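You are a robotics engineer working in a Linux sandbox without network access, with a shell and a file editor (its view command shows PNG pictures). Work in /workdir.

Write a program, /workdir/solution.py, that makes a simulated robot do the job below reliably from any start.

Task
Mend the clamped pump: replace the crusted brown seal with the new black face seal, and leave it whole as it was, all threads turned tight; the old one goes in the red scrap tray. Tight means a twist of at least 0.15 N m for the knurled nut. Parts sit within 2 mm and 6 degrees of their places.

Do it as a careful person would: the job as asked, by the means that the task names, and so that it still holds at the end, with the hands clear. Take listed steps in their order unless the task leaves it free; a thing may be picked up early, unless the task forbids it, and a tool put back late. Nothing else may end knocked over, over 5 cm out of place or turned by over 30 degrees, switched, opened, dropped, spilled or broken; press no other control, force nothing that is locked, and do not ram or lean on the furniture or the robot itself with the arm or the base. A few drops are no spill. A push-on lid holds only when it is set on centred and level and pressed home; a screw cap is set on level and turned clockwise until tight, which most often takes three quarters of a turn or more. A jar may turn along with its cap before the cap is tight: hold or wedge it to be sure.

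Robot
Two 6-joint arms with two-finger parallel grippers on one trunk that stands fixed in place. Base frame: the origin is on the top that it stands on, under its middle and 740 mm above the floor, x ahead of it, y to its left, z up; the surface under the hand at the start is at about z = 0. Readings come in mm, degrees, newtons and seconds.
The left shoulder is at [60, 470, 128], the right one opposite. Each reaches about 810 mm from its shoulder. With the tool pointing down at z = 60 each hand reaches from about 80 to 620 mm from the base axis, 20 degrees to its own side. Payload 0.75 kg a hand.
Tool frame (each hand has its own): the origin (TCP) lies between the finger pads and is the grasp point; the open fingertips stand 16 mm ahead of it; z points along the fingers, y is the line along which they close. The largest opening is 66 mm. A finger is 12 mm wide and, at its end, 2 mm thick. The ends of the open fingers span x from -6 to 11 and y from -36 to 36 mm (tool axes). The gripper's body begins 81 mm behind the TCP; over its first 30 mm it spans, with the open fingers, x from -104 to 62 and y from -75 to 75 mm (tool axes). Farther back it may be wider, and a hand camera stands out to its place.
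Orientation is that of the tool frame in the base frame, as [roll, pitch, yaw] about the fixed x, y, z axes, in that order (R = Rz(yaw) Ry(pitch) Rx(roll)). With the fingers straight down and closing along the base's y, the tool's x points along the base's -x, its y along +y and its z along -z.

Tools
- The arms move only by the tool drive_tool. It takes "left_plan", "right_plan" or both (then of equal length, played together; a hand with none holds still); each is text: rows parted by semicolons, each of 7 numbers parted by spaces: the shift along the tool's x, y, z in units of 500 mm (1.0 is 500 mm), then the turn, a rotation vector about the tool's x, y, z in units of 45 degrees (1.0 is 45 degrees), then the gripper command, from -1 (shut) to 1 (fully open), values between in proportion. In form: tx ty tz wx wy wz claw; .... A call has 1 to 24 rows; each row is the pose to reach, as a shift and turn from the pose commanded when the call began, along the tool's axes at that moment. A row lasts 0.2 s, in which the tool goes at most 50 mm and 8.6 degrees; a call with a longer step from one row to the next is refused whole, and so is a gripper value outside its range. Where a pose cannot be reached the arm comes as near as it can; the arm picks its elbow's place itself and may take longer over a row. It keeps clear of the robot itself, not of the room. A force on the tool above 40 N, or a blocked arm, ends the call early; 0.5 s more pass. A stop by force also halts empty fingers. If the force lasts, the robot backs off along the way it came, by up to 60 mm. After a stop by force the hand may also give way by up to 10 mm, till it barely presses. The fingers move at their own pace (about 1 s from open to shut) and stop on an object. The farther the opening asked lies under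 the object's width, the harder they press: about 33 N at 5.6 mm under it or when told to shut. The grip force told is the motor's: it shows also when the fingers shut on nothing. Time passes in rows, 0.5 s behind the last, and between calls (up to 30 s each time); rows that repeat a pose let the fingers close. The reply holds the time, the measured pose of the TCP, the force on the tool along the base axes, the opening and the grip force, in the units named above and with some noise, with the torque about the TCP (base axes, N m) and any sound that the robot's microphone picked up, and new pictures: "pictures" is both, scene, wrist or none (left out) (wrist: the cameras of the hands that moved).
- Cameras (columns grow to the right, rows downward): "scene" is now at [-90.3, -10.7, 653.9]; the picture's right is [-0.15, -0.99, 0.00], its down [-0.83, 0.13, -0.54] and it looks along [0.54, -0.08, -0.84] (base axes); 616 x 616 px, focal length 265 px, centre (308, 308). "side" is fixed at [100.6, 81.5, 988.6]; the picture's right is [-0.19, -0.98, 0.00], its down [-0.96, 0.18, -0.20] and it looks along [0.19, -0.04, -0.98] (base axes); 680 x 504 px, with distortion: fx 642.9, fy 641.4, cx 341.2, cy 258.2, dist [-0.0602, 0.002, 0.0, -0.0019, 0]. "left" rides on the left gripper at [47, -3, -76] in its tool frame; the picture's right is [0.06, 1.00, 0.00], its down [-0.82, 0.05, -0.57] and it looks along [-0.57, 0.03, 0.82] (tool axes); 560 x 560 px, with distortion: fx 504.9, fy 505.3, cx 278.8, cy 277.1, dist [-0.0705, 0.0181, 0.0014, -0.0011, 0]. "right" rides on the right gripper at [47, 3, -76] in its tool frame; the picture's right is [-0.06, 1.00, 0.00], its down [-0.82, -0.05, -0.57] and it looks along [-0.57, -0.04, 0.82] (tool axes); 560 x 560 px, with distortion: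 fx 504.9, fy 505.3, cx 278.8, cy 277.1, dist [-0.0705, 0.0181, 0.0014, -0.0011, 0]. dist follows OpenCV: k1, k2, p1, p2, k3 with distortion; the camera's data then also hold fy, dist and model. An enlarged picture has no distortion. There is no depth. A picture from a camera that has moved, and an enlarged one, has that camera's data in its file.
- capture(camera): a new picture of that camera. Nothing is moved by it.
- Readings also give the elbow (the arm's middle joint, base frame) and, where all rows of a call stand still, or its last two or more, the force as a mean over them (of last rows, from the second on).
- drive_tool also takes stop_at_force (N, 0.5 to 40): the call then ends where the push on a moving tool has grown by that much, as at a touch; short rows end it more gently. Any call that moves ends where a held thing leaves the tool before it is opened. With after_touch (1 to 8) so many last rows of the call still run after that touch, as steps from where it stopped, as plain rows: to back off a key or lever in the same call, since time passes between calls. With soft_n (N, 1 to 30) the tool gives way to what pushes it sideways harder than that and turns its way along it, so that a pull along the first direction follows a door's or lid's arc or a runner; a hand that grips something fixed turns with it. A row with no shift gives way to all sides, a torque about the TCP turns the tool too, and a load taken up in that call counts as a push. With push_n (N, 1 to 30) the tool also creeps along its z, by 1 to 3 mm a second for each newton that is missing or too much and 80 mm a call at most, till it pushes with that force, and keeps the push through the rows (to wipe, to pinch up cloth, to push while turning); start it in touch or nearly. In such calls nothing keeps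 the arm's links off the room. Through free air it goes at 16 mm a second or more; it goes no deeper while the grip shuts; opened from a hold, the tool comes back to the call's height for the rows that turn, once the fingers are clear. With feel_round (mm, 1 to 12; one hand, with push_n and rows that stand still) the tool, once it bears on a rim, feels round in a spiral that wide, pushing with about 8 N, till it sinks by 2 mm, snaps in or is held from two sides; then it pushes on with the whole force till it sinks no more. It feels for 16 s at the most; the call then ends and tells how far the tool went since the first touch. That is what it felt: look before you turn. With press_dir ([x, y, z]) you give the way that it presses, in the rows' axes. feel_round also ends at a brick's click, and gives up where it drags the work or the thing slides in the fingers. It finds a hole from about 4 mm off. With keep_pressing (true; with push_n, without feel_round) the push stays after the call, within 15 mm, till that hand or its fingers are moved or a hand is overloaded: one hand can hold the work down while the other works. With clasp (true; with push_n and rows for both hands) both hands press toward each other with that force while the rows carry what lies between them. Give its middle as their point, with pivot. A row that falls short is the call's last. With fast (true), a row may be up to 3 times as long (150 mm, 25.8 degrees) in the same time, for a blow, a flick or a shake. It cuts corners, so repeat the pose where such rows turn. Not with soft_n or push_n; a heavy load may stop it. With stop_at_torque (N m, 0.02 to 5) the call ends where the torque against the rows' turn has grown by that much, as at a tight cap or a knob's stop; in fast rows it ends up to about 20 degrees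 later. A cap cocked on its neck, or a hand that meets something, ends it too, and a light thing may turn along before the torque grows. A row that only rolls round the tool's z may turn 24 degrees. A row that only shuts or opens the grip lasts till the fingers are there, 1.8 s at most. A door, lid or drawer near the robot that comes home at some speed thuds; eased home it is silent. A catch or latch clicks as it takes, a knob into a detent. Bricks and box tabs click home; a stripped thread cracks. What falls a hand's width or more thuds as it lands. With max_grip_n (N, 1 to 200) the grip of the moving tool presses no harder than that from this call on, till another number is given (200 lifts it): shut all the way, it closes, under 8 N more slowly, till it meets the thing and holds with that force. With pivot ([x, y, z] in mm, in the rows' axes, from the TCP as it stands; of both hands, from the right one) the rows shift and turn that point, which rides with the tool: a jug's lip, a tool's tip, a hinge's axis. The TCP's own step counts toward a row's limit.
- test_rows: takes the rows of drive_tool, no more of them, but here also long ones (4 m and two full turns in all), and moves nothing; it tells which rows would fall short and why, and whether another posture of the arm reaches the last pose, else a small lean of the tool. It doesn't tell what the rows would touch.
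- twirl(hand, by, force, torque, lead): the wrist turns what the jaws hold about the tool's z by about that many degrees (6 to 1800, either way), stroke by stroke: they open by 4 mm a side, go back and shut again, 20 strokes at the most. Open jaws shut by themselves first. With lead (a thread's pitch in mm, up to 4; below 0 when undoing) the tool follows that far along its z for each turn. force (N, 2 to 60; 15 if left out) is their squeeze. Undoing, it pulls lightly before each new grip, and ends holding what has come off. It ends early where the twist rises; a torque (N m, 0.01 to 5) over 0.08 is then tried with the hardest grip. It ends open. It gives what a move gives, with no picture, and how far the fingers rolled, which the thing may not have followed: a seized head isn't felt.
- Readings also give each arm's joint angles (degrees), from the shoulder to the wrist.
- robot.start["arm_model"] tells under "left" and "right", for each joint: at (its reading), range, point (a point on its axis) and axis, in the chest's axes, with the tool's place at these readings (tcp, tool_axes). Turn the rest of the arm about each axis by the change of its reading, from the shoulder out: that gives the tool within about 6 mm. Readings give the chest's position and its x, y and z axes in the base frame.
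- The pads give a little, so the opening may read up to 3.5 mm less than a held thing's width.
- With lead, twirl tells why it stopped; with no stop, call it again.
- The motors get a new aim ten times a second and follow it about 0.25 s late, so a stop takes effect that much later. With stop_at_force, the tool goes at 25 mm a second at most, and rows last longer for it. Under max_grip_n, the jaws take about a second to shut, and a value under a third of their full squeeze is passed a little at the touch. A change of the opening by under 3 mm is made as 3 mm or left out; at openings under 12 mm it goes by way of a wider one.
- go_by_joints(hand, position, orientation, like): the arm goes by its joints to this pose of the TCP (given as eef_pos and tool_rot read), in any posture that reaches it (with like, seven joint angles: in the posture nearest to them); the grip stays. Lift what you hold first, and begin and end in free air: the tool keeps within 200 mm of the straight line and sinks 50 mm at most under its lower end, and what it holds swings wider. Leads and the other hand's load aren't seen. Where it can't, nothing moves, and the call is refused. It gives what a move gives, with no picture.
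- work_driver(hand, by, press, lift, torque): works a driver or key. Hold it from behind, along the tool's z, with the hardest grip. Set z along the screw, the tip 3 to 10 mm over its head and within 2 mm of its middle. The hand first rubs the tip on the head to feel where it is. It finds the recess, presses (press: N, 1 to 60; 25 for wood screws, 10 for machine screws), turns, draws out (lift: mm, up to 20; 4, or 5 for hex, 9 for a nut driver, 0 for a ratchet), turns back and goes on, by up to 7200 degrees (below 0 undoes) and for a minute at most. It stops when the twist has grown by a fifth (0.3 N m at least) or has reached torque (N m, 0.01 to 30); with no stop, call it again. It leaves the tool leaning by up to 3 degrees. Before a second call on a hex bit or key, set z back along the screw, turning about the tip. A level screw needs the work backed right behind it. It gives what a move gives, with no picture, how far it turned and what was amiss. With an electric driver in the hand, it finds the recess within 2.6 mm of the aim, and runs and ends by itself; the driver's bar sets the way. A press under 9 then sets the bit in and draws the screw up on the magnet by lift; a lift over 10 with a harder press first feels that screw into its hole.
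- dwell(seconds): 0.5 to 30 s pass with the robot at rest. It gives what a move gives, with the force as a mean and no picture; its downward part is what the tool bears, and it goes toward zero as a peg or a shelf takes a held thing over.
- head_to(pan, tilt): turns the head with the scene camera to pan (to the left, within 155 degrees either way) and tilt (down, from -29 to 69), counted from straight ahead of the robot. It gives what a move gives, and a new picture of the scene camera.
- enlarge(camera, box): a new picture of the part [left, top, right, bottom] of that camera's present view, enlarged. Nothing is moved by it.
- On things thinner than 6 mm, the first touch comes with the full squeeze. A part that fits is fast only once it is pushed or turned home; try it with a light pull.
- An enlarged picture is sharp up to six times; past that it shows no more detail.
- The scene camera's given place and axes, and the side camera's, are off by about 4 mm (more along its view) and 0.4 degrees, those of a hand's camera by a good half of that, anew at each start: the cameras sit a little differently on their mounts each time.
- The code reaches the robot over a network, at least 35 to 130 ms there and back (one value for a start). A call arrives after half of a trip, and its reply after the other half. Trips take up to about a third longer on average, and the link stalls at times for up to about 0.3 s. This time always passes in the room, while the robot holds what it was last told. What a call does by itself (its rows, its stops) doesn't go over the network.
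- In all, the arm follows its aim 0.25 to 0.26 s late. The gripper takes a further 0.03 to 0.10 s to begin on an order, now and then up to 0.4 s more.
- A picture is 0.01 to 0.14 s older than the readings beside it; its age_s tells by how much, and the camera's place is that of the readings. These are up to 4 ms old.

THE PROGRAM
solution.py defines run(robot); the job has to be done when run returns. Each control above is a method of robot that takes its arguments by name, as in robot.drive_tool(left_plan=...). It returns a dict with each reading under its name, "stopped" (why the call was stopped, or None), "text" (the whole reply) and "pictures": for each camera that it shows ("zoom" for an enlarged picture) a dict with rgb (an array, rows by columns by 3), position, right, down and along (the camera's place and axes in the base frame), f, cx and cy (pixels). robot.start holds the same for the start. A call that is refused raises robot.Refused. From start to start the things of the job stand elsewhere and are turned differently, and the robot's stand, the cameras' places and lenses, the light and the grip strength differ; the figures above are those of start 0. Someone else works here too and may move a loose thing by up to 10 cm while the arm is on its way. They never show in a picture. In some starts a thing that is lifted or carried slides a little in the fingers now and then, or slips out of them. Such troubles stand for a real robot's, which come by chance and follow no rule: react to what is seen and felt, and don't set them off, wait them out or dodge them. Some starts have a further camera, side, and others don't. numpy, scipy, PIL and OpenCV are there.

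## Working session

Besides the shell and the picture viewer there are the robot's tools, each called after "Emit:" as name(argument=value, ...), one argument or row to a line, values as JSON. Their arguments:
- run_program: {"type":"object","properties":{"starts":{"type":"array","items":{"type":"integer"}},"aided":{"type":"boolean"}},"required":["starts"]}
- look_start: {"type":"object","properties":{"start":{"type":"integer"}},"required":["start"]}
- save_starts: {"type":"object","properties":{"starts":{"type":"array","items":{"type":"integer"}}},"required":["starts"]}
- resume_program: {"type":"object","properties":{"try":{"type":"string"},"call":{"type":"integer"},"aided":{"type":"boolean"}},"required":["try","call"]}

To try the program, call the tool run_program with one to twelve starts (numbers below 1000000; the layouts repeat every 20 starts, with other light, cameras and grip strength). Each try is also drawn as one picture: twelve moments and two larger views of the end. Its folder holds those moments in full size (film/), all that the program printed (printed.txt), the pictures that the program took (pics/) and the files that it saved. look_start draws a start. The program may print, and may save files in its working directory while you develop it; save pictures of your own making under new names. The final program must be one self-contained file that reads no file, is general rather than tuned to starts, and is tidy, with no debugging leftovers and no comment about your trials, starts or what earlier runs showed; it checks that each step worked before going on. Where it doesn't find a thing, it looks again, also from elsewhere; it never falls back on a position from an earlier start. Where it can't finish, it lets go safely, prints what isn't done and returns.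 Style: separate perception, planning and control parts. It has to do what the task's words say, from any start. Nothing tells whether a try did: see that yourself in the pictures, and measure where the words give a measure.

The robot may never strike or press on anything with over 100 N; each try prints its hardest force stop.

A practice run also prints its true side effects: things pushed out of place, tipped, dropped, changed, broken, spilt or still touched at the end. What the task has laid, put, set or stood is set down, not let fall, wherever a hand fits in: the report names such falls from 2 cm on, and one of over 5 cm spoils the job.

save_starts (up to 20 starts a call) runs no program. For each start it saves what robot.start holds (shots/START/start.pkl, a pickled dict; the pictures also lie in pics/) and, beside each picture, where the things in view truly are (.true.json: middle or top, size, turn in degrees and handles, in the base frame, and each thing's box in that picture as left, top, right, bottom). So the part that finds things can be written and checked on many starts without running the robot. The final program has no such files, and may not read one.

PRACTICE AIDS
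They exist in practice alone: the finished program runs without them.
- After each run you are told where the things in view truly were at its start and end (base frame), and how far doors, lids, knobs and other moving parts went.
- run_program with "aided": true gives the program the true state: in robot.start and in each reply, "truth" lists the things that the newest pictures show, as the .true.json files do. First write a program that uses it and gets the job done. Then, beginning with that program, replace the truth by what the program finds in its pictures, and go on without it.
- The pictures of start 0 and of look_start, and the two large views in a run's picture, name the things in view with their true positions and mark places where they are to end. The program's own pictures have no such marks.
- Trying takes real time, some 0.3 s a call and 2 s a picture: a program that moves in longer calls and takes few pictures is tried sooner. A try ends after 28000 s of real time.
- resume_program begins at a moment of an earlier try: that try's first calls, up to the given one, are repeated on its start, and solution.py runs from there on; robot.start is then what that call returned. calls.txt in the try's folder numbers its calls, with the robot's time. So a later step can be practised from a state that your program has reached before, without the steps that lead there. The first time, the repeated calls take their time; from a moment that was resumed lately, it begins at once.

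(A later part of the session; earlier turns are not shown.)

```bash
cd /workdir && cat src/g_*.py src/h_*.py
```

```text
from f_planning import *
# ======================================================================
# Control: the arms
# ======================================================================

class Link:
    """The robot's controls, with its latest readings."""

    def __init__(self, robot):
        self.robot, self.readings = robot, robot.start
        self.snaps = 0  # how many have been heard

    def call(self, control, **arguments):
        try:
            reply = getattr(self.robot, control)(**arguments)
        except self.robot.Refused as refusal:
            raise Trouble(f"{control} was refused: {refusal}") from refusal
        if "left_eef_pos" in reply:
            self.readings = reply
        self.snaps += "snap" in reply["text"]
        return reply

    def picture(self, camera, box=None):
        if box is None:
            return View(self.call("capture", camera=camera)["pictures"][camera])
        return View(self.call("enlarge", camera=camera, box=[int(edge) for edge in box])["pictures"]["zoom"])


class Arm:
    """One arm. Its poses are true poses: the readings, corrected by what its camera has seen."""

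    GIVE = np.array([0.2, 0.2, 0.25, 0.8, 0.8, 0.8])  # of each joint, in degrees for a newton metre

    def __init__(self, link, side):
        self.link, self.side = link, side
        self.chain = Chain(link.robot.start, side)
        self.aim = self.read_pose()  # what the motors were last told
        self.opening = FULL_OPENING
        self.camera = inverse(self.aim) @ View(link.robot.start["pictures"][side]).reported
        self.trim = np.zeros((2, 6))
        self.joints_at_fix = self.joints()
        self.calibrated = self.parked = False
        self.part = self.band = self.held = None  # what it holds, where, and its pose in the tool's frame

    def reading(self, name):
        return self.link.readings[f"{self.side}_{name}"]

    def read_pose(self):
        return pose(self.reading("eef_pos"), Rotation.from_euler("xyz", self.reading("tool_rot"), True).as_matrix())

    def joints(self):
        """The joint angles, sharpened by the reading of the tool's pose."""
        coarse = np.array(self.reading("joint angles"))[self.chain.used]
        frame, jacobian = self.chain.forward(coarse)
        weights = np.r_[[10] * 3, [15] * 3, [8] * 6]
        error = np.r_[difference(self.read_pose(), frame), np.zeros(6)]
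        system = np.vstack([jacobian, np.eye(6)]) * weights[:, None]
        return coarse + np.linalg.lstsq(system, error * weights, rcond=None)[0]

    def pose(self):
        return self.chain.pose_at(self.joints())

    def width(self):
        return self.reading("gripper_width")

    def push(self):
        """The force with which the tool bears down."""
        return self.reading("force")[2]

    def twist(self):
        """The torque against a clockwise turn of the hand."""
        return -float(self.read_pose()[:3, 2] @ self.reading("wrist_torque"))

    def look(self, box=None):
        view = self.link.picture(self.side, box)
        view.eye = self.pose() @ self.camera
        view.screens = [(finger_shape(self.width()), inverse(self.camera))]
        return view

    def correct(self, view, fit, place, loose=(0, 0, 0, 0, 0, 0)):
        """Learn where the arm is from the fit of a thing whose place is known, but for so much along each axis."""
        joints = self.joints()
        self.chain.drift(abs(joints - self.joints_at_fix).max())
        self.joints_at_fix = joints
        noise = np.linalg.inv(fit.information + 1e-4 * np.eye(6)) + np.diag(np.square(np.add(loose, 0.04)))
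        self.chain.learn(joints, self.camera @ fit.frame, place, noise)
        view.eye = self.pose() @ self.camera

    def leads(self, joints):
        """How far each joint's aim has to lie ahead of it, against friction and sag: going down, going up."""
        reach = math.dist(self.chain.forward(joints)[0][:2, 3], self.chain.shoulder[:2])
        return self.trim + [[-0.12, -0.0055 * reach, -0.76, -0.16, -0.3, -0.15],
                            [0.12, 0.55 - 0.0017 * reach, 0.12, 0.16, 0.22, 0.15]]

    def aim_for(self, joints, ways=0):
        """The aim that brings the joints here while they turn these ways (-1, 0 or 1)."""
        low, high = self.leads(joints)
        return self.chain.forward(joints + (low + high) / 2 + ways * (high - low) / 2)[0]

    def drive(self, aims, **options):
        """Send these aims as rows."""
        claw = np.clip(2 * self.opening / FULL_OPENING - 1, -1, 1)
        self.parked = False
        for first in range(0, len(aims), 24):
            steps = [inverse(self.aim) @ aim for aim in aims[first:first + 24]]
            rows = [[*(step[:3, 3] / 500), *(turn_vector(step) / 45), claw] for step in steps]
            plan = "; ".join(" ".join(f"{value:.6f}" for value in row) for row in rows)
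            reply = self.link.call("drive_tool", **{f"{self.side}_plan": plan}, **options)
            self.aim = aims[first + len(steps) - 1]
            if reply["stopped"] or "out of reach" in reply["text"]:
                self.anchor()
                raise Trouble(f"the {self.side} arm stopped: {reply['stopped'] or 'out of reach'}")

    def anchor(self):
        """Give the arm a known aim that keeps it where it is."""
        self.trim[:] = 0
        self.aim = self.aim_for(self.joints())
        self.link.call("go_by_joints", hand=self.side, position=self.aim[:3, 3].tolist(),
                       orientation=Rotation.from_matrix(self.aim[:3, :3]).as_euler("xyz", True).tolist(),
                       like=self.reading("joint angles"))

    def stations(self, start, end, step, straight=True):
        """Postures, a row apart, from one to another: with the TCP on a straight line, or joint by joint."""
        first, last = self.chain.pose_at(start)[:3, 3], self.chain.pose_at(end)[:3, 3]
        swing = abs(end - start)
        count = max(1, math.ceil(max(math.dist(first, last) / step, (swing[:5].max() + swing[5]) / 6)))
        path = []
        for share in np.arange(1, count + 1) / count:
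            joints = start + share * (end - start)
            if straight:
                joints = self.chain.solve(pose(first + share * (last - first), self.chain.pose_at(joints)[:3, :3]), joints)
            if joints is None:
                raise Trouble(f"the {self.side} arm can't reach along its way")
            path.append(joints)
        return path

    def follow(self, path, learn=True):
        """Go through these postures, with each joint's aim ahead of it by its friction."""
        ways, aims = np.zeros(6), []
        for before, joints in zip([self.joints()] + path, path):
            ways = np.where(abs(joints - before) > 0.03 / len(path), np.sign(joints - before), ways)
            aims.append(self.aim_for(joints, ways))
        self.drive(rows_through(self.aim, aims + [aims[-1]] * 2 + [self.aim_for(path[-1])]))
        if learn:
            miss = np.clip(path[-1] - self.joints(), -0.6, 0.6)
            self.trim += miss * (0.15 * abs(ways) + 0.3 * np.array([ways < 0, ways > 0]))

    def move(self, goal, step=15.0, learn=True):
        """Go straight to a pose nearby."""
        start = self.joints()
        end = self.chain.solve(goal, start)
        if end is None:
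            raise Trouble(f"the {self.side} arm can't reach {goal[:3, 3].round()}")
        self.follow(self.stations(start, end, step), learn)

    def is_at(self, goal, within, height, point=(0, 0, FINGER_TIP)):
        """Whether this point of the tool lies where it should, sideways and in height, and the tool is true."""
        now = self.pose()
        miss = apply(goal, point) - apply(now, point)
        return math.hypot(*miss[:2]) < within and abs(miss[2]) < height and \
            np.linalg.norm(difference(goal, now)[3:]) < within + 0.2

    def settle(self, goal, within=0.5, height=1.0, point=(0, 0, FINGER_TIP)):
        for _ in range(6):
            if self.is_at(goal, within, height, point):
                return
            self.move(goal, step=6)

    def lower(self, goal):
        """Go down toward the goal and past it until something bears the tool; tells how far above the goal."""
        height = self.pose()[2, 3] - goal[2, 3]
        for level in np.arange(height - 3.5, -25, -3.5):
            before = height
            self.move(shifted(goal, level * Z), step=2.5, learn=False)
            height = self.pose()[2, 3] - goal[2, 3]
            if height - level > 4 and before - height < 1 or height - level > 1 and self.push() > 8:
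                break
        return height

    def press(self, force):
        """Bear down on what the tool touches, without tilting it."""
        joints = self.joints()
        torques = -force * np.degrees(self.chain.forward(joints)[1][2]) / 1000
        aim = self.aim_for(joints, np.sign(torques) * (abs(torques) > 0.1 * force))
        aim = nudged(aim, self.chain.forward(joints)[1] @ (self.GIVE * torques))
        self.drive(rows_through(self.aim, [aim] * 2, 6))

    def relax(self):
        self.drive(rows_through(self.aim, [self.aim_for(self.joints())], 10))

    def roll_to(self, angle):
        """Turn only the hand, till it is rolled clockwise by this angle from its middle."""
        by = angle - self.rolled()
        count = max(1, math.ceil(abs(by) / 22))
        self.drive([self.aim @ upright(0, 0, 0, by * (i + 1) / count) for i in range(count)])

    def rolled(self):
        return self.joints()[5] * self.chain.roll_sense

    def grip(self, opening, force=200):
        self.opening = opening
        self.drive([self.aim] * 2, max_grip_n=force)
        return self.width()


def rows_through(start, aims, longest=45.0):
    """These aims, with more between those that are too far apart for one row."""
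    rows = []
    for before, aim in zip([start] + aims, aims):
        step = difference(aim, before)
        count = max(1, math.ceil(max(np.linalg.norm(step[:3]) / longest, np.linalg.norm(step[3:]) / 8.2)))
        rows += [nudged(before, step * (i + 1) / count) for i in range(count)]
    return rows


from g_arm import *
# ======================================================================
# Control: looking
# ======================================================================

def spun(frame, kind, most=180):
    """The pose turned about its own axis in steps, as far as that changes how this kind of part looks."""
    if not kind.period:
        return [frame]
    steps = int(min(most, kind.period / 2) // 6)
    return [frame @ upright(0, 0, 0, 6 * i) for i in sorted(range(-steps, steps + 1), key=abs)]


class Watch:
    """Keeps the scene up to date with the head's and the hands' cameras."""

    def __init__(self, link, scene):
        self.link, self.scene, self.head = link, scene, None

    # ---- with the head

    def turn_head(self, pan=0, tilt=60):
        self.head = View(self.link.call("head_to", pan=pan, tilt=tilt)["pictures"]["scene"])

    def enlarged(self, points, border=0):
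        """An enlarged picture of the head's camera that takes in these points."""
        pixels = self.head.project(apply(inverse(self.head.eye), points))
        box = np.r_[pixels.min(0) - border, pixels.max(0) + border]
        return self.link.picture("scene", np.clip(box, 0, np.tile(self.head.size, 2)))

    def survey(self):
        """Look the table over; the arms have to be out of the way."""
        scene = self.scene
        overview = Overview([self.enlarged([(x, side * y, 0) for x in (-60, 680) for y in (-20, 480)])
                             for side in (-1, 1)])
        if scene.pump is None:
            self.find_pump(overview)
        self.find_tray(overview)
        for part in scene.parts:
            if not part.lost and not part.mounted:
                part.lost = not overview.shows(apply(part.frame, part.kind.shape.skin))
        for part in scene.parts:
            if part.lost:
                self.find_part(overview, part)
        scene.note_clutter(overview)

    def find_pump(self, overview):
        for guess in overview.pump_guesses()[:4]:
            view = self.enlarged([apply(guess, 60 * Z)], 52)
            guesses = [guess @ upright(0, 0, 0, yaw + half) for yaw in (-4, 0, 4) for half in (0, 180)]
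            fit = match(view, self.scene.pump_shape(), guesses, 8, [5, 5, 3, 0.3, 0.3, 3])
            if fit.share > 0.65:
                return self.scene.place_pump(upright(*guess[:2, 3], 0, yaw_of(view.eye @ fit.frame)))
        raise Trouble("the pump is not in sight")

    def find_tray(self, overview):
        guesses = overview.tray_guesses()
        if not guesses:
            raise Trouble("the scrap tray is not in sight")
        self.scene.tray = guesses[0]

    def find_part(self, overview, part):
        scene, kind = self.scene, part.kind
        area = ConvexHull(kind.shape.skin[:, :2]).volume
        patches = overview.patches(scene.strangers(overview), kind.height / 2, 0.3 * area)
        points = [patch.mean(0) for patch in patches if len(patch) * CELL ** 2 < 2.5 * area]
        for point in sorted(points, key=lambda point: math.dist(point, part.frame[:3, 3]))[:4]:
            view = self.enlarged([point], 52)
            fit = match(view, kind.shape, spun(upright(*point[:2]), kind), 10 + kind.height / 3, [4, 4, 2, 1, 1, 4])
            if looks_like(view, kind, fit):
                part.frame = levelled(grounded(view.eye @ fit.frame, kind.shape, view.eye))
                part.lost = part.mounted = False
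                return

    # ---- with a hand

    def check_fingers(self, arm):
        """Where the camera sits relative to the fingers, and how well they show."""
        view, shape, frame = arm.look(), finger_shape(arm.width()), inverse(arm.camera)
        fits = [refine(view, shape, start, [2.5] * 3 + [0.25] * 3, prior=frame)
                for start in search(view, shape, [frame], 45, shrink=2)]
        return max(fits, key=lambda fit: fit.count, default=Fit(frame))

    def fix(self, arm, view, first=False):
        """Learn where the arm is from the pump in its picture."""
        scene = self.scene
        shape = scene.pump_shape()
        others = scene.known(without=[arm.part, scene.housing] if scene.housing.mounted else [arm.part])
        fit = None if first else match(view, shape, [scene.pump], 10, [10, 10, 10, 1.5, 1.5, 1.5], others)
        if first or fit.share < 0.55:
            guesses = [scene.pump @ pose(axes=turn(swing))
                       for swing in itertools.product((0, -4, 4), (0, -4, 4), (0, -5, 5, -10, 10))]
            fit = match(view, shape, guesses, 45, [10, 10, 10, 4, 4, 4], () if first else others)
        if fit.share < 0.55 or fit.count < 60:
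            raise Trouble(f"the {arm.side} hand doesn't make out the pump")
        arm.correct(view, fit, scene.pump)

    def locate(self, arm, part, radius):
        """See exactly where a part is that should be within radius of its known place."""
        scene, kind, view = self.scene, part.kind, arm.look()
        if part.mounted:
            self.fix(arm, view)
        others = [(PUMP, scene.pump), *scene.known(without=[part])]
        guesses = spun(part.frame, kind, 0 if part.mounted or radius < 10 else 12)
        fit = match(view, kind.shape, guesses, 6 if part.mounted else radius, [4, 4, 4, 1.5, 1.5, 4], others)
        if not looks_like(view, kind, fit):
            part.lost, part.mounted = True, False
            raise Trouble(f"the {part.name} is not where it was")
        if part.mounted:
            seat = scene.pump @ part.seat
            offset = difference(view.eye @ fit.frame, seat)
            part.frame = shifted(seat, (kind is NUT) * np.clip(offset[2], 0, 6) * Z)
            return offset
        floor = scene.floor(view.eye @ fit.frame)
        arm.correct(view, fit, levelled(view.eye @ fit.frame, floor), (100, 100, 0.3, 0.5, 0.5, 100))
        part.frame = levelled(view.eye @ fit.frame, (view.eye @ fit.frame)[2, 3])
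        return None

    def regard(self, arm):
        """See how the part lies in the hand, where it may have slid, swung or twisted; gives the picture."""
        part, view = arm.part, arm.look()
        kind, tool = part.kind, view.eye @ inverse(arm.camera)
        fit = match(view, kind.shape, spun(tool @ arm.held, kind, 30), 4, [1.5, 1.5, 1.5, 0.6, 0.6, 3])
        if fit.share < 0.8:
            pads = tool @ pose((PAD_MIDDLE, 0, FINGER_TIP - 3))
            guesses = [pads @ pose(axes=turn(swing * Y)) @ inverse(pads) @ shifted(tool @ arm.held, -drop * Z)
                       for drop in np.linspace(0, np.ptp(kind.band), 3) for swing in (0, -10, 10, -20, 20, -32, 32)]
            rough = match(view, kind.shape, guesses, 8, [4, 4, 4, 5, 5, 5])
            slid = match(view, kind.shape, spun(view.eye @ rough.frame, kind, 42), 2, [3, 3, 3, 3, 3, 3])
            fit = slid if slid.share > fit.share + 0.1 and slid.count > 1.1 * fit.count else fit
        if not looks_like(view, kind, fit):
            raise Trouble(f"the {part.name} doesn't show well in the hand")
        arm.held = arm.camera @ fit.frame
        view.screens.append((kind.shape, fit.frame))
        return view
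```

```bash
cd /workdir && cat src/i_*.py
```

```text
from h_watch import *
# ======================================================================
# Control: handling the parts
# ======================================================================

class Hands:
    """Both arms at work, one at a time."""

    def __init__(self, link, scene, watch):
        self.link, self.scene, self.watch = link, scene, watch
        self.arms = {side: Arm(link, side) for side in ("left", "right")}
        self.planner = Planner(scene, {side: arm.chain for side, arm in self.arms.items()})

    def travel(self, arm, goal, step=25.0):
        """Go to a pose, over what is in the way."""
        skin = hand_skin(max(arm.opening, round(arm.width())))
        if arm.part:
            load, sliding = apply(arm.held, arm.part.kind.shape.skin[::3]), np.ptp(arm.part.kind.band) * Z
            skin = np.vstack([skin, load, load + sliding])
        start, end = arm.joints(), arm.chain.posture(goal)
        first, last = start, end
        if self.scene.pump is not None:
            first, last = self.planner.route(arm.side, start, end, skin, [arm.part])
        arm.follow(arm.stations(start, first, step / 2) + arm.stations(first, last, step, straight=False)
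                   + arm.stations(last, end, step / 2))
        if not arm.is_at(goal, 12, 15):
            raise Trouble(f"the {arm.side} arm didn't get to {goal[:3, 3].round()}")

    def parking(self, arm, azimuth=0.0):
        return shifted(stance((0, 0, FINGER_TIP), azimuth), (260, math.copysign(380, arm.chain.shoulder[1]), 275))

    def park(self, but=None):
        for arm in self.arms.values():
            if arm is not but and not arm.parked:
                self.travel(arm, self.parking(arm), 35)
                arm.parked = True

    def take(self, side):
        """The arm of this side, calibrated, with the other one out of its way."""
        arm = self.arms[side]
        self.park(but=arm)
        if not arm.calibrated:
            self.calibrate(arm)
        return arm

    def calibrate(self, arm):
        """Find how the camera sits, then see the pump from near by."""
        fits, inward = [], -np.sign(arm.chain.shoulder[1])
        for azimuth, opening in ((45, 56), (45, 36), (75, 56), (75, 36), (15, 56), (105, 46)):
            arm.opening = opening
            self.travel(arm, self.parking(arm, inward * azimuth))
            arm.grip(opening)
            fits = sorted(fits + [self.watch.check_fingers(arm)], key=lambda fit: -fit.share)[:2]
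            if len(fits) == 2 and fits[1].share > 0.92:
                break
        if fits[1].share < 0.7:
            raise Trouble(f"the {arm.side} hand's camera doesn't make out its fingers")
        arm.camera = inverse(nudged(fits[0].frame, difference(fits[1].frame, fits[0].frame) / 2))
        arm.opening = FULL_OPENING
        for distance in (150, 110):
            tool, cost = self.planner.lookout(arm.side, apply(self.scene.pump, 60 * Z), distance, arm.opening)
            if np.isfinite(cost):
                self.travel(arm, tool)
                self.watch.fix(arm, arm.look(), first=not arm.calibrated)
                arm.calibrated = True
        if not arm.calibrated:
            raise Trouble(f"the {arm.side} hand can't get a view of the pump")

    def pick(self, arm, part, grasp):
        kind, arm.opening = part.kind, part.kind.opening
        over = kind.height - kind.band[0]
        self.travel(arm, shifted(part.frame @ grasp, (over + 22) * Z))
        self.watch.locate(arm, part, 25)
        arm.move(shifted(part.frame @ grasp, (over + 6) * Z), step=8)
        self.watch.locate(arm, part, 6)
        tool = part.frame @ grasp
        arm.move(tool, step=5)
        arm.settle(tool, 0.6, 0.7)
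        if not arm.is_at(tool, 2, 2):
            raise Trouble(f"the fingers don't get down to the {part.name}")
        arm.part, arm.held = part, inverse(arm.pose()) @ part.frame
        if abs(arm.grip(0) - kind.width) > 2:
            raise Trouble(f"the fingers don't hold the {part.name} as they should")
        lift = kind.gates[0] + 6 if part.mounted else 15
        arm.move(shifted(tool, lift * Z), step=6, learn=False)
        if arm.pose()[2, 3] - tool[2, 3] < lift - 8:
            raise Trouble(f"the {part.name} doesn't come off")
        part.mounted = False
        self.watch.regard(arm)

    def release(self, arm):
        """Let go of a part that is borne by something, and draw back."""
        part = arm.part
        arm.relax()
        part.frame, arm.part = arm.pose() @ arm.held, None
        arm.grip(part.kind.opening)
        arm.move(shifted(arm.pose(), (part.kind.height - part.kind.band[0] + 10) * Z), step=6)

    def set_down(self, arm, goal):
        part = arm.part
        self.travel(arm, shifted(goal, 22 * Z) @ inverse(arm.held), 20)
        self.watch.regard(arm)
        arm.move(shifted(goal, 8 * Z) @ inverse(arm.held), step=5)
        if arm.lower(goal @ inverse(arm.held)) > 10:
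            raise Trouble(f"something is in the way of the {part.name}")
        self.release(arm)
        self.watch.locate(arm, part, 12)

    def line_up(self, arm, goal):
        """Bring the held part exactly to a pose over the pump, by sight of both."""
        for _ in range(5):
            self.watch.fix(arm, self.watch.regard(arm))
            tool, foot = goal @ inverse(arm.held), arm.held[:3, 3]
            if arm.is_at(tool, 0.45, 1.5, foot):
                return
            arm.settle(tool, 0.3, 1.0, foot)

    def insert(self, arm, goal):
        """Put the held part over its shaft or studs, and send it home."""
        part, kind, snaps = arm.part, arm.part.kind, self.link.snaps

        def tool(height):
            return shifted(goal, height * Z) @ inverse(arm.held)

        self.travel(arm, tool(kind.gates[0] + 10), 20)
        self.watch.fix(arm, self.watch.regard(arm))
        for _ in range(4):
            for gate in kind.gates:
                arm.move(tool(gate), step=4)
                self.line_up(arm, shifted(goal, gate * Z))
            if arm.lower(tool(0)) < kind.gates[-1] - 5.5:
                break
            arm.move(tool(kind.gates[0] + 4), step=5, learn=False)
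        else:
            raise Trouble(f"the {part.name} doesn't go on")
        part.mounted, part.rise = True, THREAD * (kind is NUT)
        for force in np.arange(6, kind.push + 1, 4):
            if self.link.snaps == snaps and arm.push() < 30:
                arm.press(force)
        self.release(arm)
        offset = self.watch.locate(arm, part, 6)
        if offset[2] > (7.5 if kind is NUT else 3) or math.hypot(*offset[:2]) > 2 or kind.snaps and self.link.snaps == snaps:
            raise Trouble(f"the {part.name} is not home")

    def recover(self):
        """After trouble: see what has become of a held part, and leave both hands empty and clear."""
        for arm in self.arms.values():
            part = arm.part
            if not arm.parked:
                self.planner.tried.append(arm.pose())
            if part and arm.width() < 0.5 * part.kind.width:
                arm.part, part.lost, part.mounted = None, True, False
            elif part and part.mounted:
                self.release(arm)
            elif part:
                self.put_aside(arm)
            if arm.opening < 20:
                arm.grip(32)

    def put_aside(self, arm):
        part = arm.part
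        part.frame = arm.pose() @ arm.held
        goal = self.planner.resting_place(arm.side, part, inverse(arm.held))
        self.travel(arm, shifted(goal, 15 * Z) @ inverse(arm.held), 20)
        arm.lower(goal @ inverse(arm.held))
        self.release(arm)
        part.lost = True


# ======================================================================
# Control: turning the nuts
# ======================================================================

class Wrench:
    """A hand over a nut that is on its stud."""

    END = 155.0      # a stroke goes from this roll of the hand to the opposite one
    PITCH = 0.8

    def __init__(self, hands, nut):
        self.watch, self.nut = hands.watch, nut
        self.arm = arm = hands.take(hands.planner.turner(nut))
        arm.opening = NUT.opening
        outward = nut.frame[:3, 3] - arm.chain.shoulder
        hands.travel(arm, self.tool(18, math.degrees(math.atan2(outward[1], outward[0]))))
        self.watch.locate(arm, nut, 6)

    def tool(self, lift=0.0, azimuth=None):
        azimuth = yaw_of(self.arm.pose()) - 180 if azimuth is None else azimuth
        return shifted(stance((0, 0, FINGER_TIP), azimuth), self.nut.frame[:3, 3] + (NUT.band[0] + lift) * Z)

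    def gauge(self, roll):
        """Roll the open hand to the start of a stroke; tells how high the nut stands."""
        if not self.arm.is_at(self.tool(), 1.5, 25):
            self.arm.settle(self.tool(), 1.0, 1.5)
        self.arm.roll_to(roll)
        return self.watch.locate(self.arm, self.nut, 6)[2]

    def take_hold(self, force):
        tool = self.tool()
        self.arm.move(tool, step=6)
        self.arm.settle(tool, 0.8, 1.2)
        if abs(self.arm.grip(0, force) - NUT.width) > 2.5:
            raise Trouble(f"the fingers don't hold the {self.nut.name} as they should")

    def __enter__(self):
        return self

    def __exit__(self, trouble, *_):
        if not trouble:
            self.arm.move(shifted(self.arm.pose(), 18 * Z), step=6)

    def undo(self):
        """Turn the nut till it stands loose on the end of its stud."""
        before = np.inf
        for _ in range(14):
            height = self.gauge(self.END)
            self.take_hold(200 if height < 0.8 or height < before + 0.2 < 3 else 20)
            self.arm.roll_to(-self.END)
            self.arm.grip(NUT.opening)
            if min(height, before) > THREAD - 1.1 and np.isfinite(before):
                return
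            before = height
        raise Trouble(f"the {self.nut.name} doesn't come undone")

    def counted(self, roll):
        """Start a stroke; the nut's rise is kept by counting its turns, unless it is seen to be far from that."""
        miss = self.gauge(roll) - self.nut.rise
        self.nut.rise += miss / 2 if abs(miss) > 1.5 else 0

    def stroke(self, force, turning):
        """Grip the nut, turn it, count how far, and let go. Tells what the turning tells."""
        arm = self.arm
        self.take_hold(force)
        start, outcome = arm.rolled(), turning()
        self.nut.rise -= self.PITCH * (arm.rolled() - start) / 360
        arm.relax()
        arm.grip(NUT.opening)
        return outcome

    def run_to(self, rise):
        """Turn the nut, where it runs freely, till it stands this high."""
        for _ in range(14):
            way = np.sign(self.nut.rise - rise)
            if abs(self.nut.rise - rise) < 0.1:
                return
            self.counted(-way * self.END)
            self.stroke(20 if way > 0 else 200, partial(self.spin, 360 * (self.nut.rise - rise) / self.PITCH))
        raise Trouble(f"the {self.nut.name} doesn't run on its thread")

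    def spin(self, angle):
        self.arm.press(2)
        self.arm.roll_to(np.clip(self.arm.rolled() + angle, -self.END, self.END))

    def tighten(self, torque):
        """Turn the nut down till it resists with this twist."""
        for _ in range(8):
            self.counted(-self.END)
            if self.stroke(200, partial(self.feel_round, torque)):
                return
        raise Trouble(f"the {self.nut.name} doesn't get tight")

    def feel_round(self, torque):
        """One stroke in steps, the smaller the more it resists. Tells whether the twist got to this torque."""
        arm, twist = self.arm, 0.0
        while arm.rolled() < self.END - 15 and arm.width() > NUT.width - 1.8 and arm.is_at(self.tool(), 3, 4):
            arm.drive([arm.aim @ upright(0, 0, 0, 8 if twist > 0.14 or torque > 0.2 else 20)] * 3)
            twist = arm.twist()
            if twist >= torque:
                return True
        return False
```

```bash
cd /workdir && cat src/j_*.py; cat devtail.py src/devtail.py 2>/dev/null; cat devlog.py; cat devextra.py
```

```text
from i_skills import *
# ======================================================================
# The job
# ======================================================================

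class Job:
    TRIES = 5
    SNUG, TIGHT = 0.17, 0.28  # twists as the wrist reads them, with up to 0.1 N m of its own friction

    def __init__(self, robot):
        link, self.scene = Link(robot), Scene()
        self.watch = Watch(link, self.scene)
        self.hands = Hands(link, self.scene, self.watch)
        self.planner = self.hands.planner

    def steps(self):
        scene, (first, second) = self.scene, self.scene.nuts
        return [("find the pump, the new seal and the tray", self.begin),
                *[(f"take off the {nut.name}", partial(self.take_off, nut)) for nut in scene.nuts],
                ("take off the housing", partial(self.take_off, scene.housing)),
                ("take off the impeller", partial(self.take_off, scene.impeller)),
                ("put the old seal in the scrap tray", self.scrap),
                *[(f"put on the {part.name}", partial(self.put_on, part))
                  for part in (scene.new_seal, scene.impeller, scene.housing, first)],
                (f"run the {first.name} down", self.run_down),
                (f"put on the {second.name}", partial(self.put_on, second)),
                (f"turn the {second.name} snug", self.make_snug),
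                *[(f"tighten the {nut.name}", partial(self.tighten, nut)) for nut in scene.nuts],
                ("check the pump and the tray", self.check)]

    def persist(self, step):
        """Do a step, again if it doesn't work."""
        for attempt in range(self.TRIES):
            try:
                self.hands.recover() if attempt else self.planner.tried.clear()
                return step()
            except Trouble as trouble:
                print(f"  {trouble}")
        raise Trouble("it didn't work in several tries")

    def give_up(self):
        for action in (self.hands.recover, self.hands.park):
            try:
                action()
            except Trouble as trouble:
                print(f"  {trouble}")

    def review(self, part):
        """Clear the view, look the table over, and make sure of a part's place."""
        self.hands.park()
        self.watch.survey()
        if part.lost:
            raise Trouble(f"the {part.name} is not in sight")

    def begin(self):
        for arm in self.hands.arms.values():
            arm.anchor()
        self.watch.turn_head()
        self.review(self.scene.new_seal)

    def carry(self, part, plan, put):
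        """Bring a part where the plan leads, by way of the table if it takes that, and put it there."""
        for _ in range(4):
            self.review(part)
            transfer = plan()
            if not np.isfinite(transfer.cost):
                raise Trouble(f"there is no way to carry the {part.name}")
            arm = self.hands.take(transfer.side)
            self.hands.pick(arm, part, transfer.grasp)
            if transfer.final:
                return put(arm, transfer.goal)
            self.hands.set_down(arm, transfer.goal)
        raise Trouble(f"the {part.name} doesn't get to its place")

    def take_off(self, part):
        if part.kind is NUT and part.mounted:
            with Wrench(self.hands, part) as wrench:
                wrench.undo()
        self.carry(part, lambda: self.planner.to_table(part, self.hands.arms), self.hands.set_down)

    def scrap(self):
        seal = self.scene.old_seal
        self.carry(seal, lambda: self.planner.to_place(seal, shifted(self.scene.tray, TRAY_FLOOR * Z), False),
                   self.hands.set_down)

    def put_on(self, part):
        seat = self.scene.pump @ part.seat
        self.carry(part, lambda: self.planner.to_place(part, seat, True), self.hands.insert)

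    def run_down(self):
        """The first nut stops just short of its ear: pressing on it alone would tip the housing."""
        with Wrench(self.hands, self.scene.nuts[0]) as wrench:
            wrench.run_to(0.35)

    def make_snug(self):
        first, second = self.scene.nuts
        with Wrench(self.hands, second) as wrench:
            wrench.run_to(min(second.rise, 0.65))
            wrench.tighten(self.SNUG)
        if second.rise > first.rise + 0.8:
            with Wrench(self.hands, first) as wrench:
                wrench.run_to(first.rise + 0.5)
            raise Trouble("the housing sits askew")

    def tighten(self, nut):
        with Wrench(self.hands, nut) as wrench:
            wrench.tighten(self.TIGHT)

    def check(self):
        self.review(self.scene.old_seal)


def run(robot):
    job = Job(robot)
    steps = job.steps()
    for index, (what, step) in enumerate(steps):
        try:
            job.persist(step)
        except Trouble as trouble:
            job.give_up()
            print(f"Could not {what}: {trouble}.")
            print("Not done: " + "; ".join(name for name, _ in steps[index:]) + ".")
            return
    print("The pump is mended.")


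# ---------------- dev logging
import sys, pickle, time, traceback
sys.path.insert(0, '/workdir')
from devlog import Log, brief
np.set_printoptions(precision=2, suppress=True, linewidth=200)
_D = {'fits': []}
def note(*a):
    r = _D['robot']; print(r.n(), round(_D['job'].watch.link.readings.get('clock', 0)), *a, file=_D['file'], flush=True)
def _wrap(cls, name, after=None, before=None):
    f = getattr(cls, name)
    def g(*a, **k):
        if before: before(*a, **k)
        r = f(*a, **k)
        if after: after(r, *a, **k)
        return r
    setattr(cls, name, g)
def _pic(r, link, *a, **k): r.n = _D['robot'].n()
_wrap(Link, 'picture', _pic)
def _call(r, link, c, **k):
    b = brief(r) if c not in ('capture', 'enlarge', 'head_to') else ''
    if b.strip(): note('   TEXT', c, b[:200])
_wrap(Link, 'call', _call)
_match = match
def match(view, shape, guesses, radius, slack, others=()):
    f = _match(view, shape, guesses, radius, slack, others)
    name = {id(NUT.shape): 'nut', id(HOUSING.shape): 'housing', id(IMPELLER.shape): 'impeller', id(OLD_SEAL.shape): 'old', id(NEW_SEAL.shape): 'new', id(TRAY): 'tray'}.get(id(shape), 'body' if len(shape.cylinders) > 6 else 'open')
    who = sys._getframe(1).f_code.co_name
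    _D['fits'].append(dict(n=getattr(view, 'n', -1), name=name, who=who, frame=f.frame, share=f.share, count=f.count, eye=view.eye.copy(), guess=guesses[0],
                           screens=[(len(s.points), fr) for s, fr in view.screens], state=[(p.name, p.mounted, p.lost, p.frame) for p in _D['job'].scene.parts], pump=_D['job'].scene.pump,
                           cams={s: (a.camera, a.width()) for s, a in _D['job'].hands.arms.items()}))
    note('     ', who, name, round(f.share, 2), f.count, difference(view.eye @ f.frame, guesses[0]))
    return f
def _step(job, step):
    note('STEP', getattr(step, 'func', step).__name__, [getattr(a, 'name', a) for a in getattr(step, 'args', ())])
_wrap(Job, 'persist', before=_step)
_wrap(Trouble, '__init__', before=lambda s, m='': note('TROUBLE', m))
def _plan(t, pl, part, *a, **k):
    if t.side: note(' plan', part.name, t.side, round(t.cost, 1), 'final' if t.final else 'relay', 'from', part.frame[:3, 3], 'to', t.goal[:3, 3], 'az', round(wrap(yaw_of(part.frame @ t.grasp) - 180)), round(wrap(yaw_of(t.goal @ t.grasp) - 180)), 'tilt', round(math.degrees(math.asin(t.grasp[2, 0]))))
_wrap(Planner, 'to_table', _plan); _wrap(Planner, 'to_place', _plan)
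_wrap(Watch, 'check_fingers', lambda f, w, arm: note('  fingers', arm.side, round(f.share, 2), difference(arm.camera @ f.frame, np.eye(4))))
_wrap(Arm, 'lower', lambda h, arm, goal: note('  lower', round(h, 1), difference(arm.pose(), goal), arm.reading('force')))
_wrap(Arm, 'press', lambda s, arm, force: force > 2 and note('  press', force, arm.pose()[:3, 3], round(180 - tilt_of(arm.pose()), 1), arm.reading('force')))
_wrap(Arm, 'grip', lambda w, arm, opening, force=200: opening == 0 and note('  grip', w, arm.reading('grasp_force'), round(arm.rolled())))
_wrap(Arm, 'twist', lambda t, arm: note('  twist', round(t, 2), round(arm.rolled()), arm.width()))
_wrap(Watch, 'regard', lambda v, w, arm: note('  held', arm.part.name, arm.held[:3, 3], 'tilt', round(tilt_of(arm.pose() @ arm.held), 1), 'w', arm.width()))
_wrap(Wrench, 'gauge', lambda h, w, roll: note('  gauge', round(h, 2)))
_wrap(Hands, 'travel', lambda r, h, arm, goal, *a: note('  at', arm.side, goal[:3, 3].round(), difference(arm.pose(), goal)[:3].round(1)))
_wrap(Hands, 'calibrate', lambda r, h, arm: note('  errors', arm.side, arm.chain.errors))
_init = Job.__init__
def _job(self, robot): _init(self, robot); _D['job'] = self
Job.__init__ = _job
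_run = run
def run(robot):
    _D['robot'] = robot = Log(robot); _D['file'] = open('notes.txt', 'w'); t = time.time()
    try: _run(robot)
    finally:
        robot.save(); pickle.dump(_D['fits'], open('fits.pkl', 'wb')); print('real', round(time.time() - t), 'cpu', round(time.process_time()), 'calls', robot.n())
_wrap(Wrench, 'stroke', lambda r, w, *a: note('  rise', round(w.nut.rise, 2)))
try: exec(open('/workdir/devextra.py').read())
except FileNotFoundError: pass
import pickle,sys,os,time
class Log:
    """records every call; dev only"""
    def __init__(s, robot, base=0):
        s.r=robot; s.start=robot.start; s.Refused=robot.Refused; s.log=[]; s.base=base; s.truth=robot.start.get('truth'); s.pics=0
    def __getattr__(s,n):
        if n.startswith('__'): raise AttributeError(n)
        f=getattr(s.r,n)
        def g(**k):
            r=f(**k)
            if r.get('truth'): s.truth=r['truth']
            s.log.append((n,k,{a:b for a,b in r.items() if a!='pictures'}))
            return r
        return g
    def n(s): return s.base+len(s.log)
    def save(s): pickle.dump((s.start,s.log),open('log.pkl','wb'))
    def find(s,name): return [t for t in s.truth if t['name']==name]
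def brief(r):
    skip=('stops so far','left_','right_','chest','head pan','clock','left joints allow','right joints allow')
    return ' | '.join(l for l in r['text'].split('\n') if not l.startswith(skip))
_shown = set()
def _show(r, hands, arm, part, grasp):
    if part.kind in _shown: return
    _shown.add(part.kind)
    link = hands.link; other = hands.arms['right' if arm.side == 'left' else 'left']; s = 1 if arm.side == 'left' else -1
    hands.travel(arm, hands.parking(arm))
    backs = [(a, a.read_pose(), a.reading('joint angles')) for a in (other, arm)]
    def go(a, T, like=None):
        link.call('go_by_joints', hand=a.side, position=T[:3, 3].tolist(), orientation=Rotation.from_matrix(T[:3, :3]).as_euler('xyz', True).tolist(), **({'like': like} if like else {}))
    def level(p, way, pitch=0):  # tool z along way*y, camera on top
        z = np.array([0, way, 0.]); x = Z; return pose(p, np.column_stack([x, np.cross(z, x), z]) @ turn(pitch * Y))
    try:
        d = 30 if part.kind is HOUSING else 0
        go(arm, level((330, s * 60, 330), -s)); go(other, level((330, -s * (30 + d), 350), s))
        note('SHOW', part.name, arm.side, arm.held.tolist())
        link.picture(other.side)
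        go(other, level((330, -s * (40 + d), 400), s)); link.picture(other.side)
        go(arm, level((330, s * 60, 345), -s, -35)); link.picture(other.side)
    except Trouble as t: note('SHOWFAIL', t)
    for a, T, like in backs: go(a, T, like); a.anchor()
_wrap(Hands, 'pick', _show)
```

```bash
cd /workdir && cat src/a_*.py src/b_*.py; cat dev.py; cat rp.py; ls runs | tail -30; ls
```

```text
import itertools
import math
from dataclasses import dataclass, field
from functools import cached_property, lru_cache, partial

import cv2
import numpy as np
from scipy.spatial import ConvexHull
from scipy.spatial.transform import Rotation

# ======================================================================
# Geometry (millimetres and degrees; a pose is a 4 x 4 matrix)
# ======================================================================

X, Y, Z = np.eye(3)
DOWN = np.diag([-1.0, 1.0, -1.0])  # tool axes with the fingers straight down


def unit(v):
    v = np.asarray(v, float)
    return v / np.maximum(np.linalg.norm(v, axis=-1, keepdims=True), 1e-12)


def turn(vector):
    """Rotation matrix of a rotation vector."""
    return Rotation.from_rotvec(np.radians(vector)).as_matrix()


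def turn_vector(matrix):
    return np.degrees(Rotation.from_matrix(matrix[:3, :3]).as_rotvec())


def pose(position=(0, 0, 0), axes=np.eye(3)):
    out = np.eye(4)
    out[:3, :3], out[:3, 3] = axes, position
    return out


def upright(x, y, z=0.0, yaw=0.0):
    return pose((x, y, z), turn(yaw * Z))


def inverse(frame):
    return pose(-frame[:3, :3].T @ frame[:3, 3], frame[:3, :3].T)


def apply(frame, points):
    return np.asarray(points, float) @ frame[:3, :3].T + frame[:3, 3]


def shifted(frame, shift):
    return pose(frame[:3, 3] + shift, frame[:3, :3])


def difference(goal, frame):
    """Shift and turn, along the outer axes, that take frame to goal."""
    return np.r_[goal[:3, 3] - frame[:3, 3], turn_vector(goal[:3, :3] @ frame[:3, :3].T)]


def nudged(frame, step):
    """The frame after a shift and a turn about its origin, both along the outer axes."""
    return pose(frame[:3, 3] + step[:3], turn(step[3:]) @ frame[:3, :3])


def yaw_of(frame):
    return math.degrees(math.atan2(frame[1, 0], frame[0, 0]))


def levelled(frame, height=0.0):
    return upright(frame[0, 3], frame[1, 3], height, yaw_of(frame))


def tipping(direction, goal=Z):
    """The least rotation that takes one direction to another."""
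    return Rotation.align_vectors([goal], [direction])[0].as_matrix()


def tilt_of(frame):
    return math.degrees(math.acos(np.clip(frame[2, 2], -1, 1)))


def wrap(angle, period=360.0):
    return (angle + period / 2) % period - period / 2


def across(axis):
    """Two unit vectors square to the axis and to each other."""
    first = unit(np.cross(axis, X if abs(axis[0]) < 0.9 else Y))
    return first, np.cross(axis, first)


from a_geometry import *
# ======================================================================
# Perception: shapes
# ======================================================================

class Shape:
    """A rigid thing: the edges that show in a picture, and convex solids that hide edges."""

    def __init__(self, spacing=1.5):
        self.spacing = spacing
        self.points, self.tangents = np.zeros((0, 3)), np.zeros((0, 3))
        self.cones, self.cylinders, self.hulls, self.lumps = [], [], [], []

    def _add(self, points, tangents):
        self.points = np.vstack([self.points, points])
        self.tangents = np.vstack([self.tangents, np.broadcast_to(tangents, points.shape)])

    def _stations(self, length):
        count = max(2, round(length / self.spacing))
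        return (np.arange(count)[:, None] + 0.5) / count

    def line(self, *corners):
        for a, b in zip(corners, corners[1:]):
            a, b = np.array(a, float), np.array(b, float)
            self._add(a + self._stations(np.linalg.norm(b - a)) * (b - a), unit(b - a))

    def circle(self, centre, radius, axis=Z, arc=(0, 360)):
        """A circle, or an arc of it; about z, its angles count from y."""
        u, v = across(axis)
        first, sweep = math.radians(arc[0]), math.radians(arc[1] - arc[0])
        angle = first + sweep * self._stations(sweep * max(radius, 2 * self.spacing))
        self._add(centre + radius * (np.cos(angle) * u + np.sin(angle) * v), np.cos(angle) * v - np.sin(angle) * u)

    def cylinder(self, foot, radius, span, axis=Z, rims=(True, True), outline=True):
        foot = np.array(foot, float) + span[0] * axis
        length = span[1] - span[0]
        self.cylinders.append((foot, axis, radius, length))
        angles, (u, v) = np.radians(np.arange(7.5, 360, 15))[:, None], across(axis)
        ring = foot + radius * (np.cos(angles) * u + np.sin(angles) * v)
        self.lumps.append(np.vstack([ring, ring + length * axis]))
        if outline:
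            self.cones.append((foot, axis, radius, length))
        for shown, height in zip(rims, (0, length)):
            if shown:
                self.circle(foot + height * axis, radius, axis)

    def hull(self, corners):
        self.hulls.append(np.unique(ConvexHull(corners).equations.round(6), axis=0))
        self.lumps.append(np.array(corners, float))

    def prism(self, outline, span, rims=(True, True)):
        """An upright prism on a convex outline."""
        levels = [[(x, y, z) for x, y in outline] for z in span]
        self.hull(levels[0] + levels[1])
        for shown, level in zip(rims, levels):
            if shown:
                self.line(*level, level[0])

    def box(self, xs, ys, zs, rims=(False, False)):
        self.prism([(xs[0], ys[0]), (xs[1], ys[0]), (xs[1], ys[1]), (xs[0], ys[1])], zs, rims)

    def edges(self, eye):
        """Points and tangents of all edges, outlines of round parts as seen from the eye."""
        points, tangents = [self.points], [self.tangents]
        for foot, axis, radius, length in self.cones:
            away = eye - foot - ((eye - foot) @ axis) * axis
            share = radius / max(np.linalg.norm(away), 1e-6)
            if share < 0.9:
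                near, beside = unit(away), np.cross(axis, unit(away))
                for sign in (1, -1):
                    rim = foot + radius * (share * near + sign * math.sqrt(1 - share ** 2) * beside)
                    points.append(rim + self._stations(length) * length * axis)
                    tangents.append(np.broadcast_to(axis, points[-1].shape))
        return np.vstack(points), np.vstack(tangents)

    def hides(self, eye, points, grow=-0.15):
        """Which of the points lie behind a solid, itself grown by a margin, as seen from the eye."""
        rays = points - eye
        hidden = np.zeros(len(points), bool)

        def slab(room, closing):
            closing = np.where(abs(closing) < 1e-9, 1e-9, closing)
            meet = room / closing
            return np.where(closing < 0, meet, 0).max(1), np.where(closing > 0, meet, 1).min(1)

        for planes in self.hulls:
            enter, leave = slab(grow - planes[:, :3] @ eye - planes[:, 3], rays @ planes[:, :3].T)
            hidden |= np.maximum(enter, 0) < np.minimum(leave, 1)
        for foot, axis, radius, length in self.cylinders:
            height, climb = (eye - foot) @ axis, rays @ axis
            enter, leave = slab(np.array([length + grow - height, height + grow]), np.c_[climb, -climb])
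            start, flat = eye - foot - height * axis, rays - climb[:, None] * axis
            a, b = np.maximum((flat ** 2).sum(1), 1e-9), flat @ start
            square = b * b - a * (start @ start - (radius + grow) ** 2)
            root = np.sqrt(np.maximum(square, 0))
            enter, leave = np.maximum(enter, (-b - root) / a), np.minimum(leave, (-b + root) / a)
            hidden |= (square > 0) & (np.maximum(enter, 0) < np.minimum(leave, 1))
        return hidden

    @cached_property
    def skin(self):
        """Points all over the solids' surfaces."""
        step, clouds = 1.5 * self.spacing, []
        for corners in self.lumps:
            for a, b, c in corners[ConvexHull(corners).simplices]:
                shares = np.linspace(0, 1, 2 + int(np.linalg.norm([b - a, c - a, c - b], axis=1).max() / step))
                u, v = (grid[np.add.outer(shares, shares) < 1.001, None] for grid in np.meshgrid(shares, shares))
                clouds.append(a + u * (b - a) + v * (c - a))
        cloud = np.vstack(clouds)
        return cloud[np.unique(np.rint(cloud / step), axis=0, return_index=True)[1]]

    def joined(self, other, frame=np.eye(4)):
        """This shape with another one fixed to it."""
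        out, axes = Shape(self.spacing), frame[:3, :3]
        out._add(self.points, self.tangents)
        out._add(apply(frame, other.points), other.tangents @ axes.T)
        out.cones = self.cones + [(apply(frame, f), axes @ a, r, h) for f, a, r, h in other.cones]
        out.cylinders = self.cylinders + [(apply(frame, f), axes @ a, r, h) for f, a, r, h in other.cylinders]
        out.hulls = self.hulls + [planes @ inverse(frame) for planes in other.hulls]
        out.lumps = self.lumps + [apply(frame, corners) for corners in other.lumps]
        return out


import sys,json,pickle,glob,os,time
sys.path.insert(0,'/workdir/src')
from d_fitting import *
np.set_printoptions(precision=2, suppress=True, linewidth=170)
def load(stem):
    stem=stem.removesuffix('.png')
    d=json.load(open(stem+'.json')); d['rgb']=cv2.imread(stem+'.png')[:,:,::-1].copy(); return View(d)
def overlay(view, items, scale=2, screens=(), crop=None, gamma=0.7):
    im=(255*(view.rgb[:,:,::-1]/255.)**gamma).astype(np.uint8)
    im=cv2.resize(im,None,fx=scale,fy=scale,interpolation=cv2.INTER_CUBIC)
    for shape,frame in items:
        pts,px,n=visible_edges(view,shape,frame,screens)
        if len(px)==0: continue
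        off,st=view.crossings(px,n,3); hit=((abs(off)<1.3)&(st>0.2)).any(1)
        for p,h in zip(px,hit):
            q=((p+0.5)*scale-0.5)*16
            cv2.circle(im,(int(q[0]),int(q[1])),14,(0,255,0) if h else (0,0,255),-1,cv2.LINE_AA,4)
    if crop is not None: im=im[crop[1]*scale:crop[3]*scale,crop[0]*scale:crop[2]*scale]
    return im
def tile(ims,cols,out='/workdir/v/m.jpg'):
    h=max(i.shape[0] for i in ims); w=max(i.shape[1] for i in ims)
    ims=[np.pad(i,((0,h-i.shape[0]),(0,w-i.shape[1]),(0,0))) for i in ims]
    while len(ims)%cols: ims.append(np.zeros_like(ims[0]))
    cv2.imwrite(out,np.vstack([np.hstack(ims[k:k+cols]) for k in range(0,len(ims),cols)]),[cv2.IMWRITE_JPEG_QUALITY,90])
def bundle(build, params, views, frames, free, reaches=(6,4,3,3), slack=[30]*3+[10]*3, screens=None, psig=3.0):
    """refine shape parameters + poses. build(params)->Shape or list per view"""
    params=dict(params); p0=dict(params); frames=list(frames)
    for reach in reaches:
        shape=build(params)
        H=np.eye(len(free))/psig**2; g=np.array([p0[k]-params[k] for k in free])/psig**2
        alts=[]
        for k in free:
            alts.append(build({**params,k:params[k]+1e-3}))
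        shares=[]
        for i,v in enumerate(views):
            sc=screens[i] if screens else ()
            sh=shape[i] if isinstance(shape,list) else shape
            sl=slack[i] if isinstance(slack[0],(list,np.ndarray)) else slack
            f=refine(v,sh,frames[i],sl,sc,reaches=(reach,reach)); frames[i]=f.frame; shares.append(f.share)
            eye=inverse(frames[i])[:3,3]; allp,_=sh.edges(eye)
            pts,px,n=visible_edges(v,sh,frames[i],sc)
            if len(pts)<8: continue
            idx=np.array([np.argmin(((allp-p)**2).sum(1)) for p in pts])
            off,st=v.crossings(px,n,reach); w=st*np.exp(-0.5*(off/(reach*0.4))**2); w/=w.sum(1,keepdims=True)+0.25
            W=w.sum(1); r=(w*off).sum(1)/np.maximum(W,1e-9)
            Jp=edge_jacobian(v,frames[i],pts,n); Jq=np.zeros((len(pts),len(free)))
            for j,a in enumerate(alts):
                ap,_=(a[i] if isinstance(a,list) else a).edges(eye)
                if len(ap)!=len(allp): continue
                Jq[:,j]=((v.project(apply(frames[i],ap[idx]))-px)*n).sum(1)/1e-3
            A=Jp.T@(W[:,None]*Jp)+np.diag(1/np.array(sl,float)**2); B=Jp.T@(W[:,None]*Jq); Ai=np.linalg.inv(A)
            H+=Jq.T@(W[:,None]*Jq)-B.T@Ai@B; g+=Jq.T@(W*r)-B.T@Ai@(Jp.T@(W*r))
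        d=np.linalg.solve(H,g)
        for k,x in zip(free,d): params[k]+=x
    sd=np.sqrt(np.diag(np.linalg.inv(H)))
    print('shares',np.array(shares)); print(' '.join(f'{k}={params[k]:.2f}({s:.2f})' for k,s in zip(free,sd)))
    return params,frames
def runpics(run):
    d=glob.glob(f'/workdir/runs/{run}*')[0] if not os.path.isdir(str(run)) else run
    files=sorted((f for f in glob.glob(d+'/pics/*.png') if not os.path.basename(f).startswith('000')),key=lambda f:int(os.path.basename(f).split('_')[0]))
    calls=[int(l.split()[0]) for l in open(d+'/calls.txt') if l.split()[-1] in('capture','enlarge','head_to')]
    return dict(zip(calls[len(calls)-len(files):],files))
def samples(runs,name,whos=('regard','locate','find_part')):
    """(view, fit record, screens) for fits of a part"""
    out=[]
    for d in sorted(sum([glob.glob('/workdir/runs/'+a+'*') for a in runs],[])):
        P=runpics(d); seen=set()
        for f in pickle.load(open(d+'/fits.pkl','rb')):
            if f['name']==name and f['who'] in whos and f['n'] not in seen and f['n'] in P:
                seen.add(f['n']); f['file']=P[f['n']]; f['side']=P[f['n']].split('_')[-1][:-4]; f['run']=d; out.append(f)
    return out
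def opened(f):
    v=load(f['file']); v.eye=f['eye']
    if f['side']!='zoom':
        cam,w=f['cams'][f['side']]; v.screens=[(finger_shape(w),inverse(cam))]
    return v
def zoomed(v,shape,frame,size=420,dots=True):
    px=v.project(apply(frame,shape.skin)); c=(px.min(0)+px.max(0))/2; h=int(np.ptp(px,axis=0).max()*0.6); sc=max(1,round(size/(2*h)))
    x0,y0=np.clip((c-h).astype(int),0,np.maximum(v.size-2*h,0))
    im=overlay(v,[(shape,frame)] if dots else [],sc,v.screens,(x0,y0,x0+2*h,y0+2*h))
    return cv2.resize(im,(size,size),interpolation=cv2.INTER_AREA)
import sys; from dev import *
from j_job import *
def rebuild(run,call=None):
    d=glob.glob('runs/'+run+'*')[0]; start,log=pickle.load(open(d+'/log.pkl','rb')); P=runpics(d)
    fits=[f for f in pickle.load(open(d+'/fits.pkl','rb')) if call is None or f['n']<=call]
    sc=Scene(); sc.place_pump(fits[-1]['pump'])
    for p,(n,m,l,fr) in zip(sc.parts,fits[-1]['state']): p.mounted,p.lost,p.frame=m,l,fr
    zs=[c for c in P if P[c].endswith('zoom.png') and (call is None or c<=call) and c-1 in P and P[c-1].endswith('zoom.png') and np.ptp(log[c-1][1]['box'][::2])>150]
    ov=Overview([load(P[zs[-1]-1]),load(P[zs[-1]])]); sc.tray=ov.tray_guesses()[0]; sc.note_clutter(ov)
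    return sc,Planner(sc,{s:Chain(start,s) for s in('left','right')}),ov
if __name__=='__main__':
    sc,pl,ov=rebuild(sys.argv[1]); p=sc.new_seal
    for s in ('left','right'): print(pl.grasp_costs(s,p,p.frame,False)[0].round(0))
    r=np.clip(sc.relief(2)*1.5,0,255).astype(np.uint8)
    tile([cv2.resize(x[::-1,::-1],None,fx=1.3,fy=1.3) for x in (ov.colours[...,::-1].astype(np.uint8),cv2.cvtColor(r,cv2.COLOR_GRAY2BGR))],2)
020_start23
020_start24
020_start25
020_start26
020_start27
020_start28
020_start29
021_start31
022_start40
022_start41
022_start42
022_start43
022_start44
022_start45
022_start46
022_start47
023_start48
023_start49
023_start50
023_start51
023_start52
023_start53
023_start54
023_start55
023_start56
023_start57
023_start58
023_start59
024_start48
024_start59
__pycache__
an1.py
an2.py
an3.py
an4.py
ba0.py
ba1.pkl
ba1.py
ba2.pkl
ba2.py
ba3.pkl
ba3.py
ba4.py
ba4f.pkl
ba5.py
ba6.py
ba7.py
ba8.py
ba9.py
build.sh
dev.py
devextra.py
devlog.py
devtail.py
e0.py
e1.py
e2.py
e3.py
e3m.py
exp.sh
fz.py
ga.py
kin0.py
lg.py
lg2.py
lg3.py
lib0.py
mont.py
pic.py
pics
poses0.pkl
rp.py
runs
shots
slides.py
solution.py
src
src_old
start0
t1.py
t2.py
t3.py
t4.py
t5.py
t6.py
t7.py
t8.py
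t9.py
und.py
v
```

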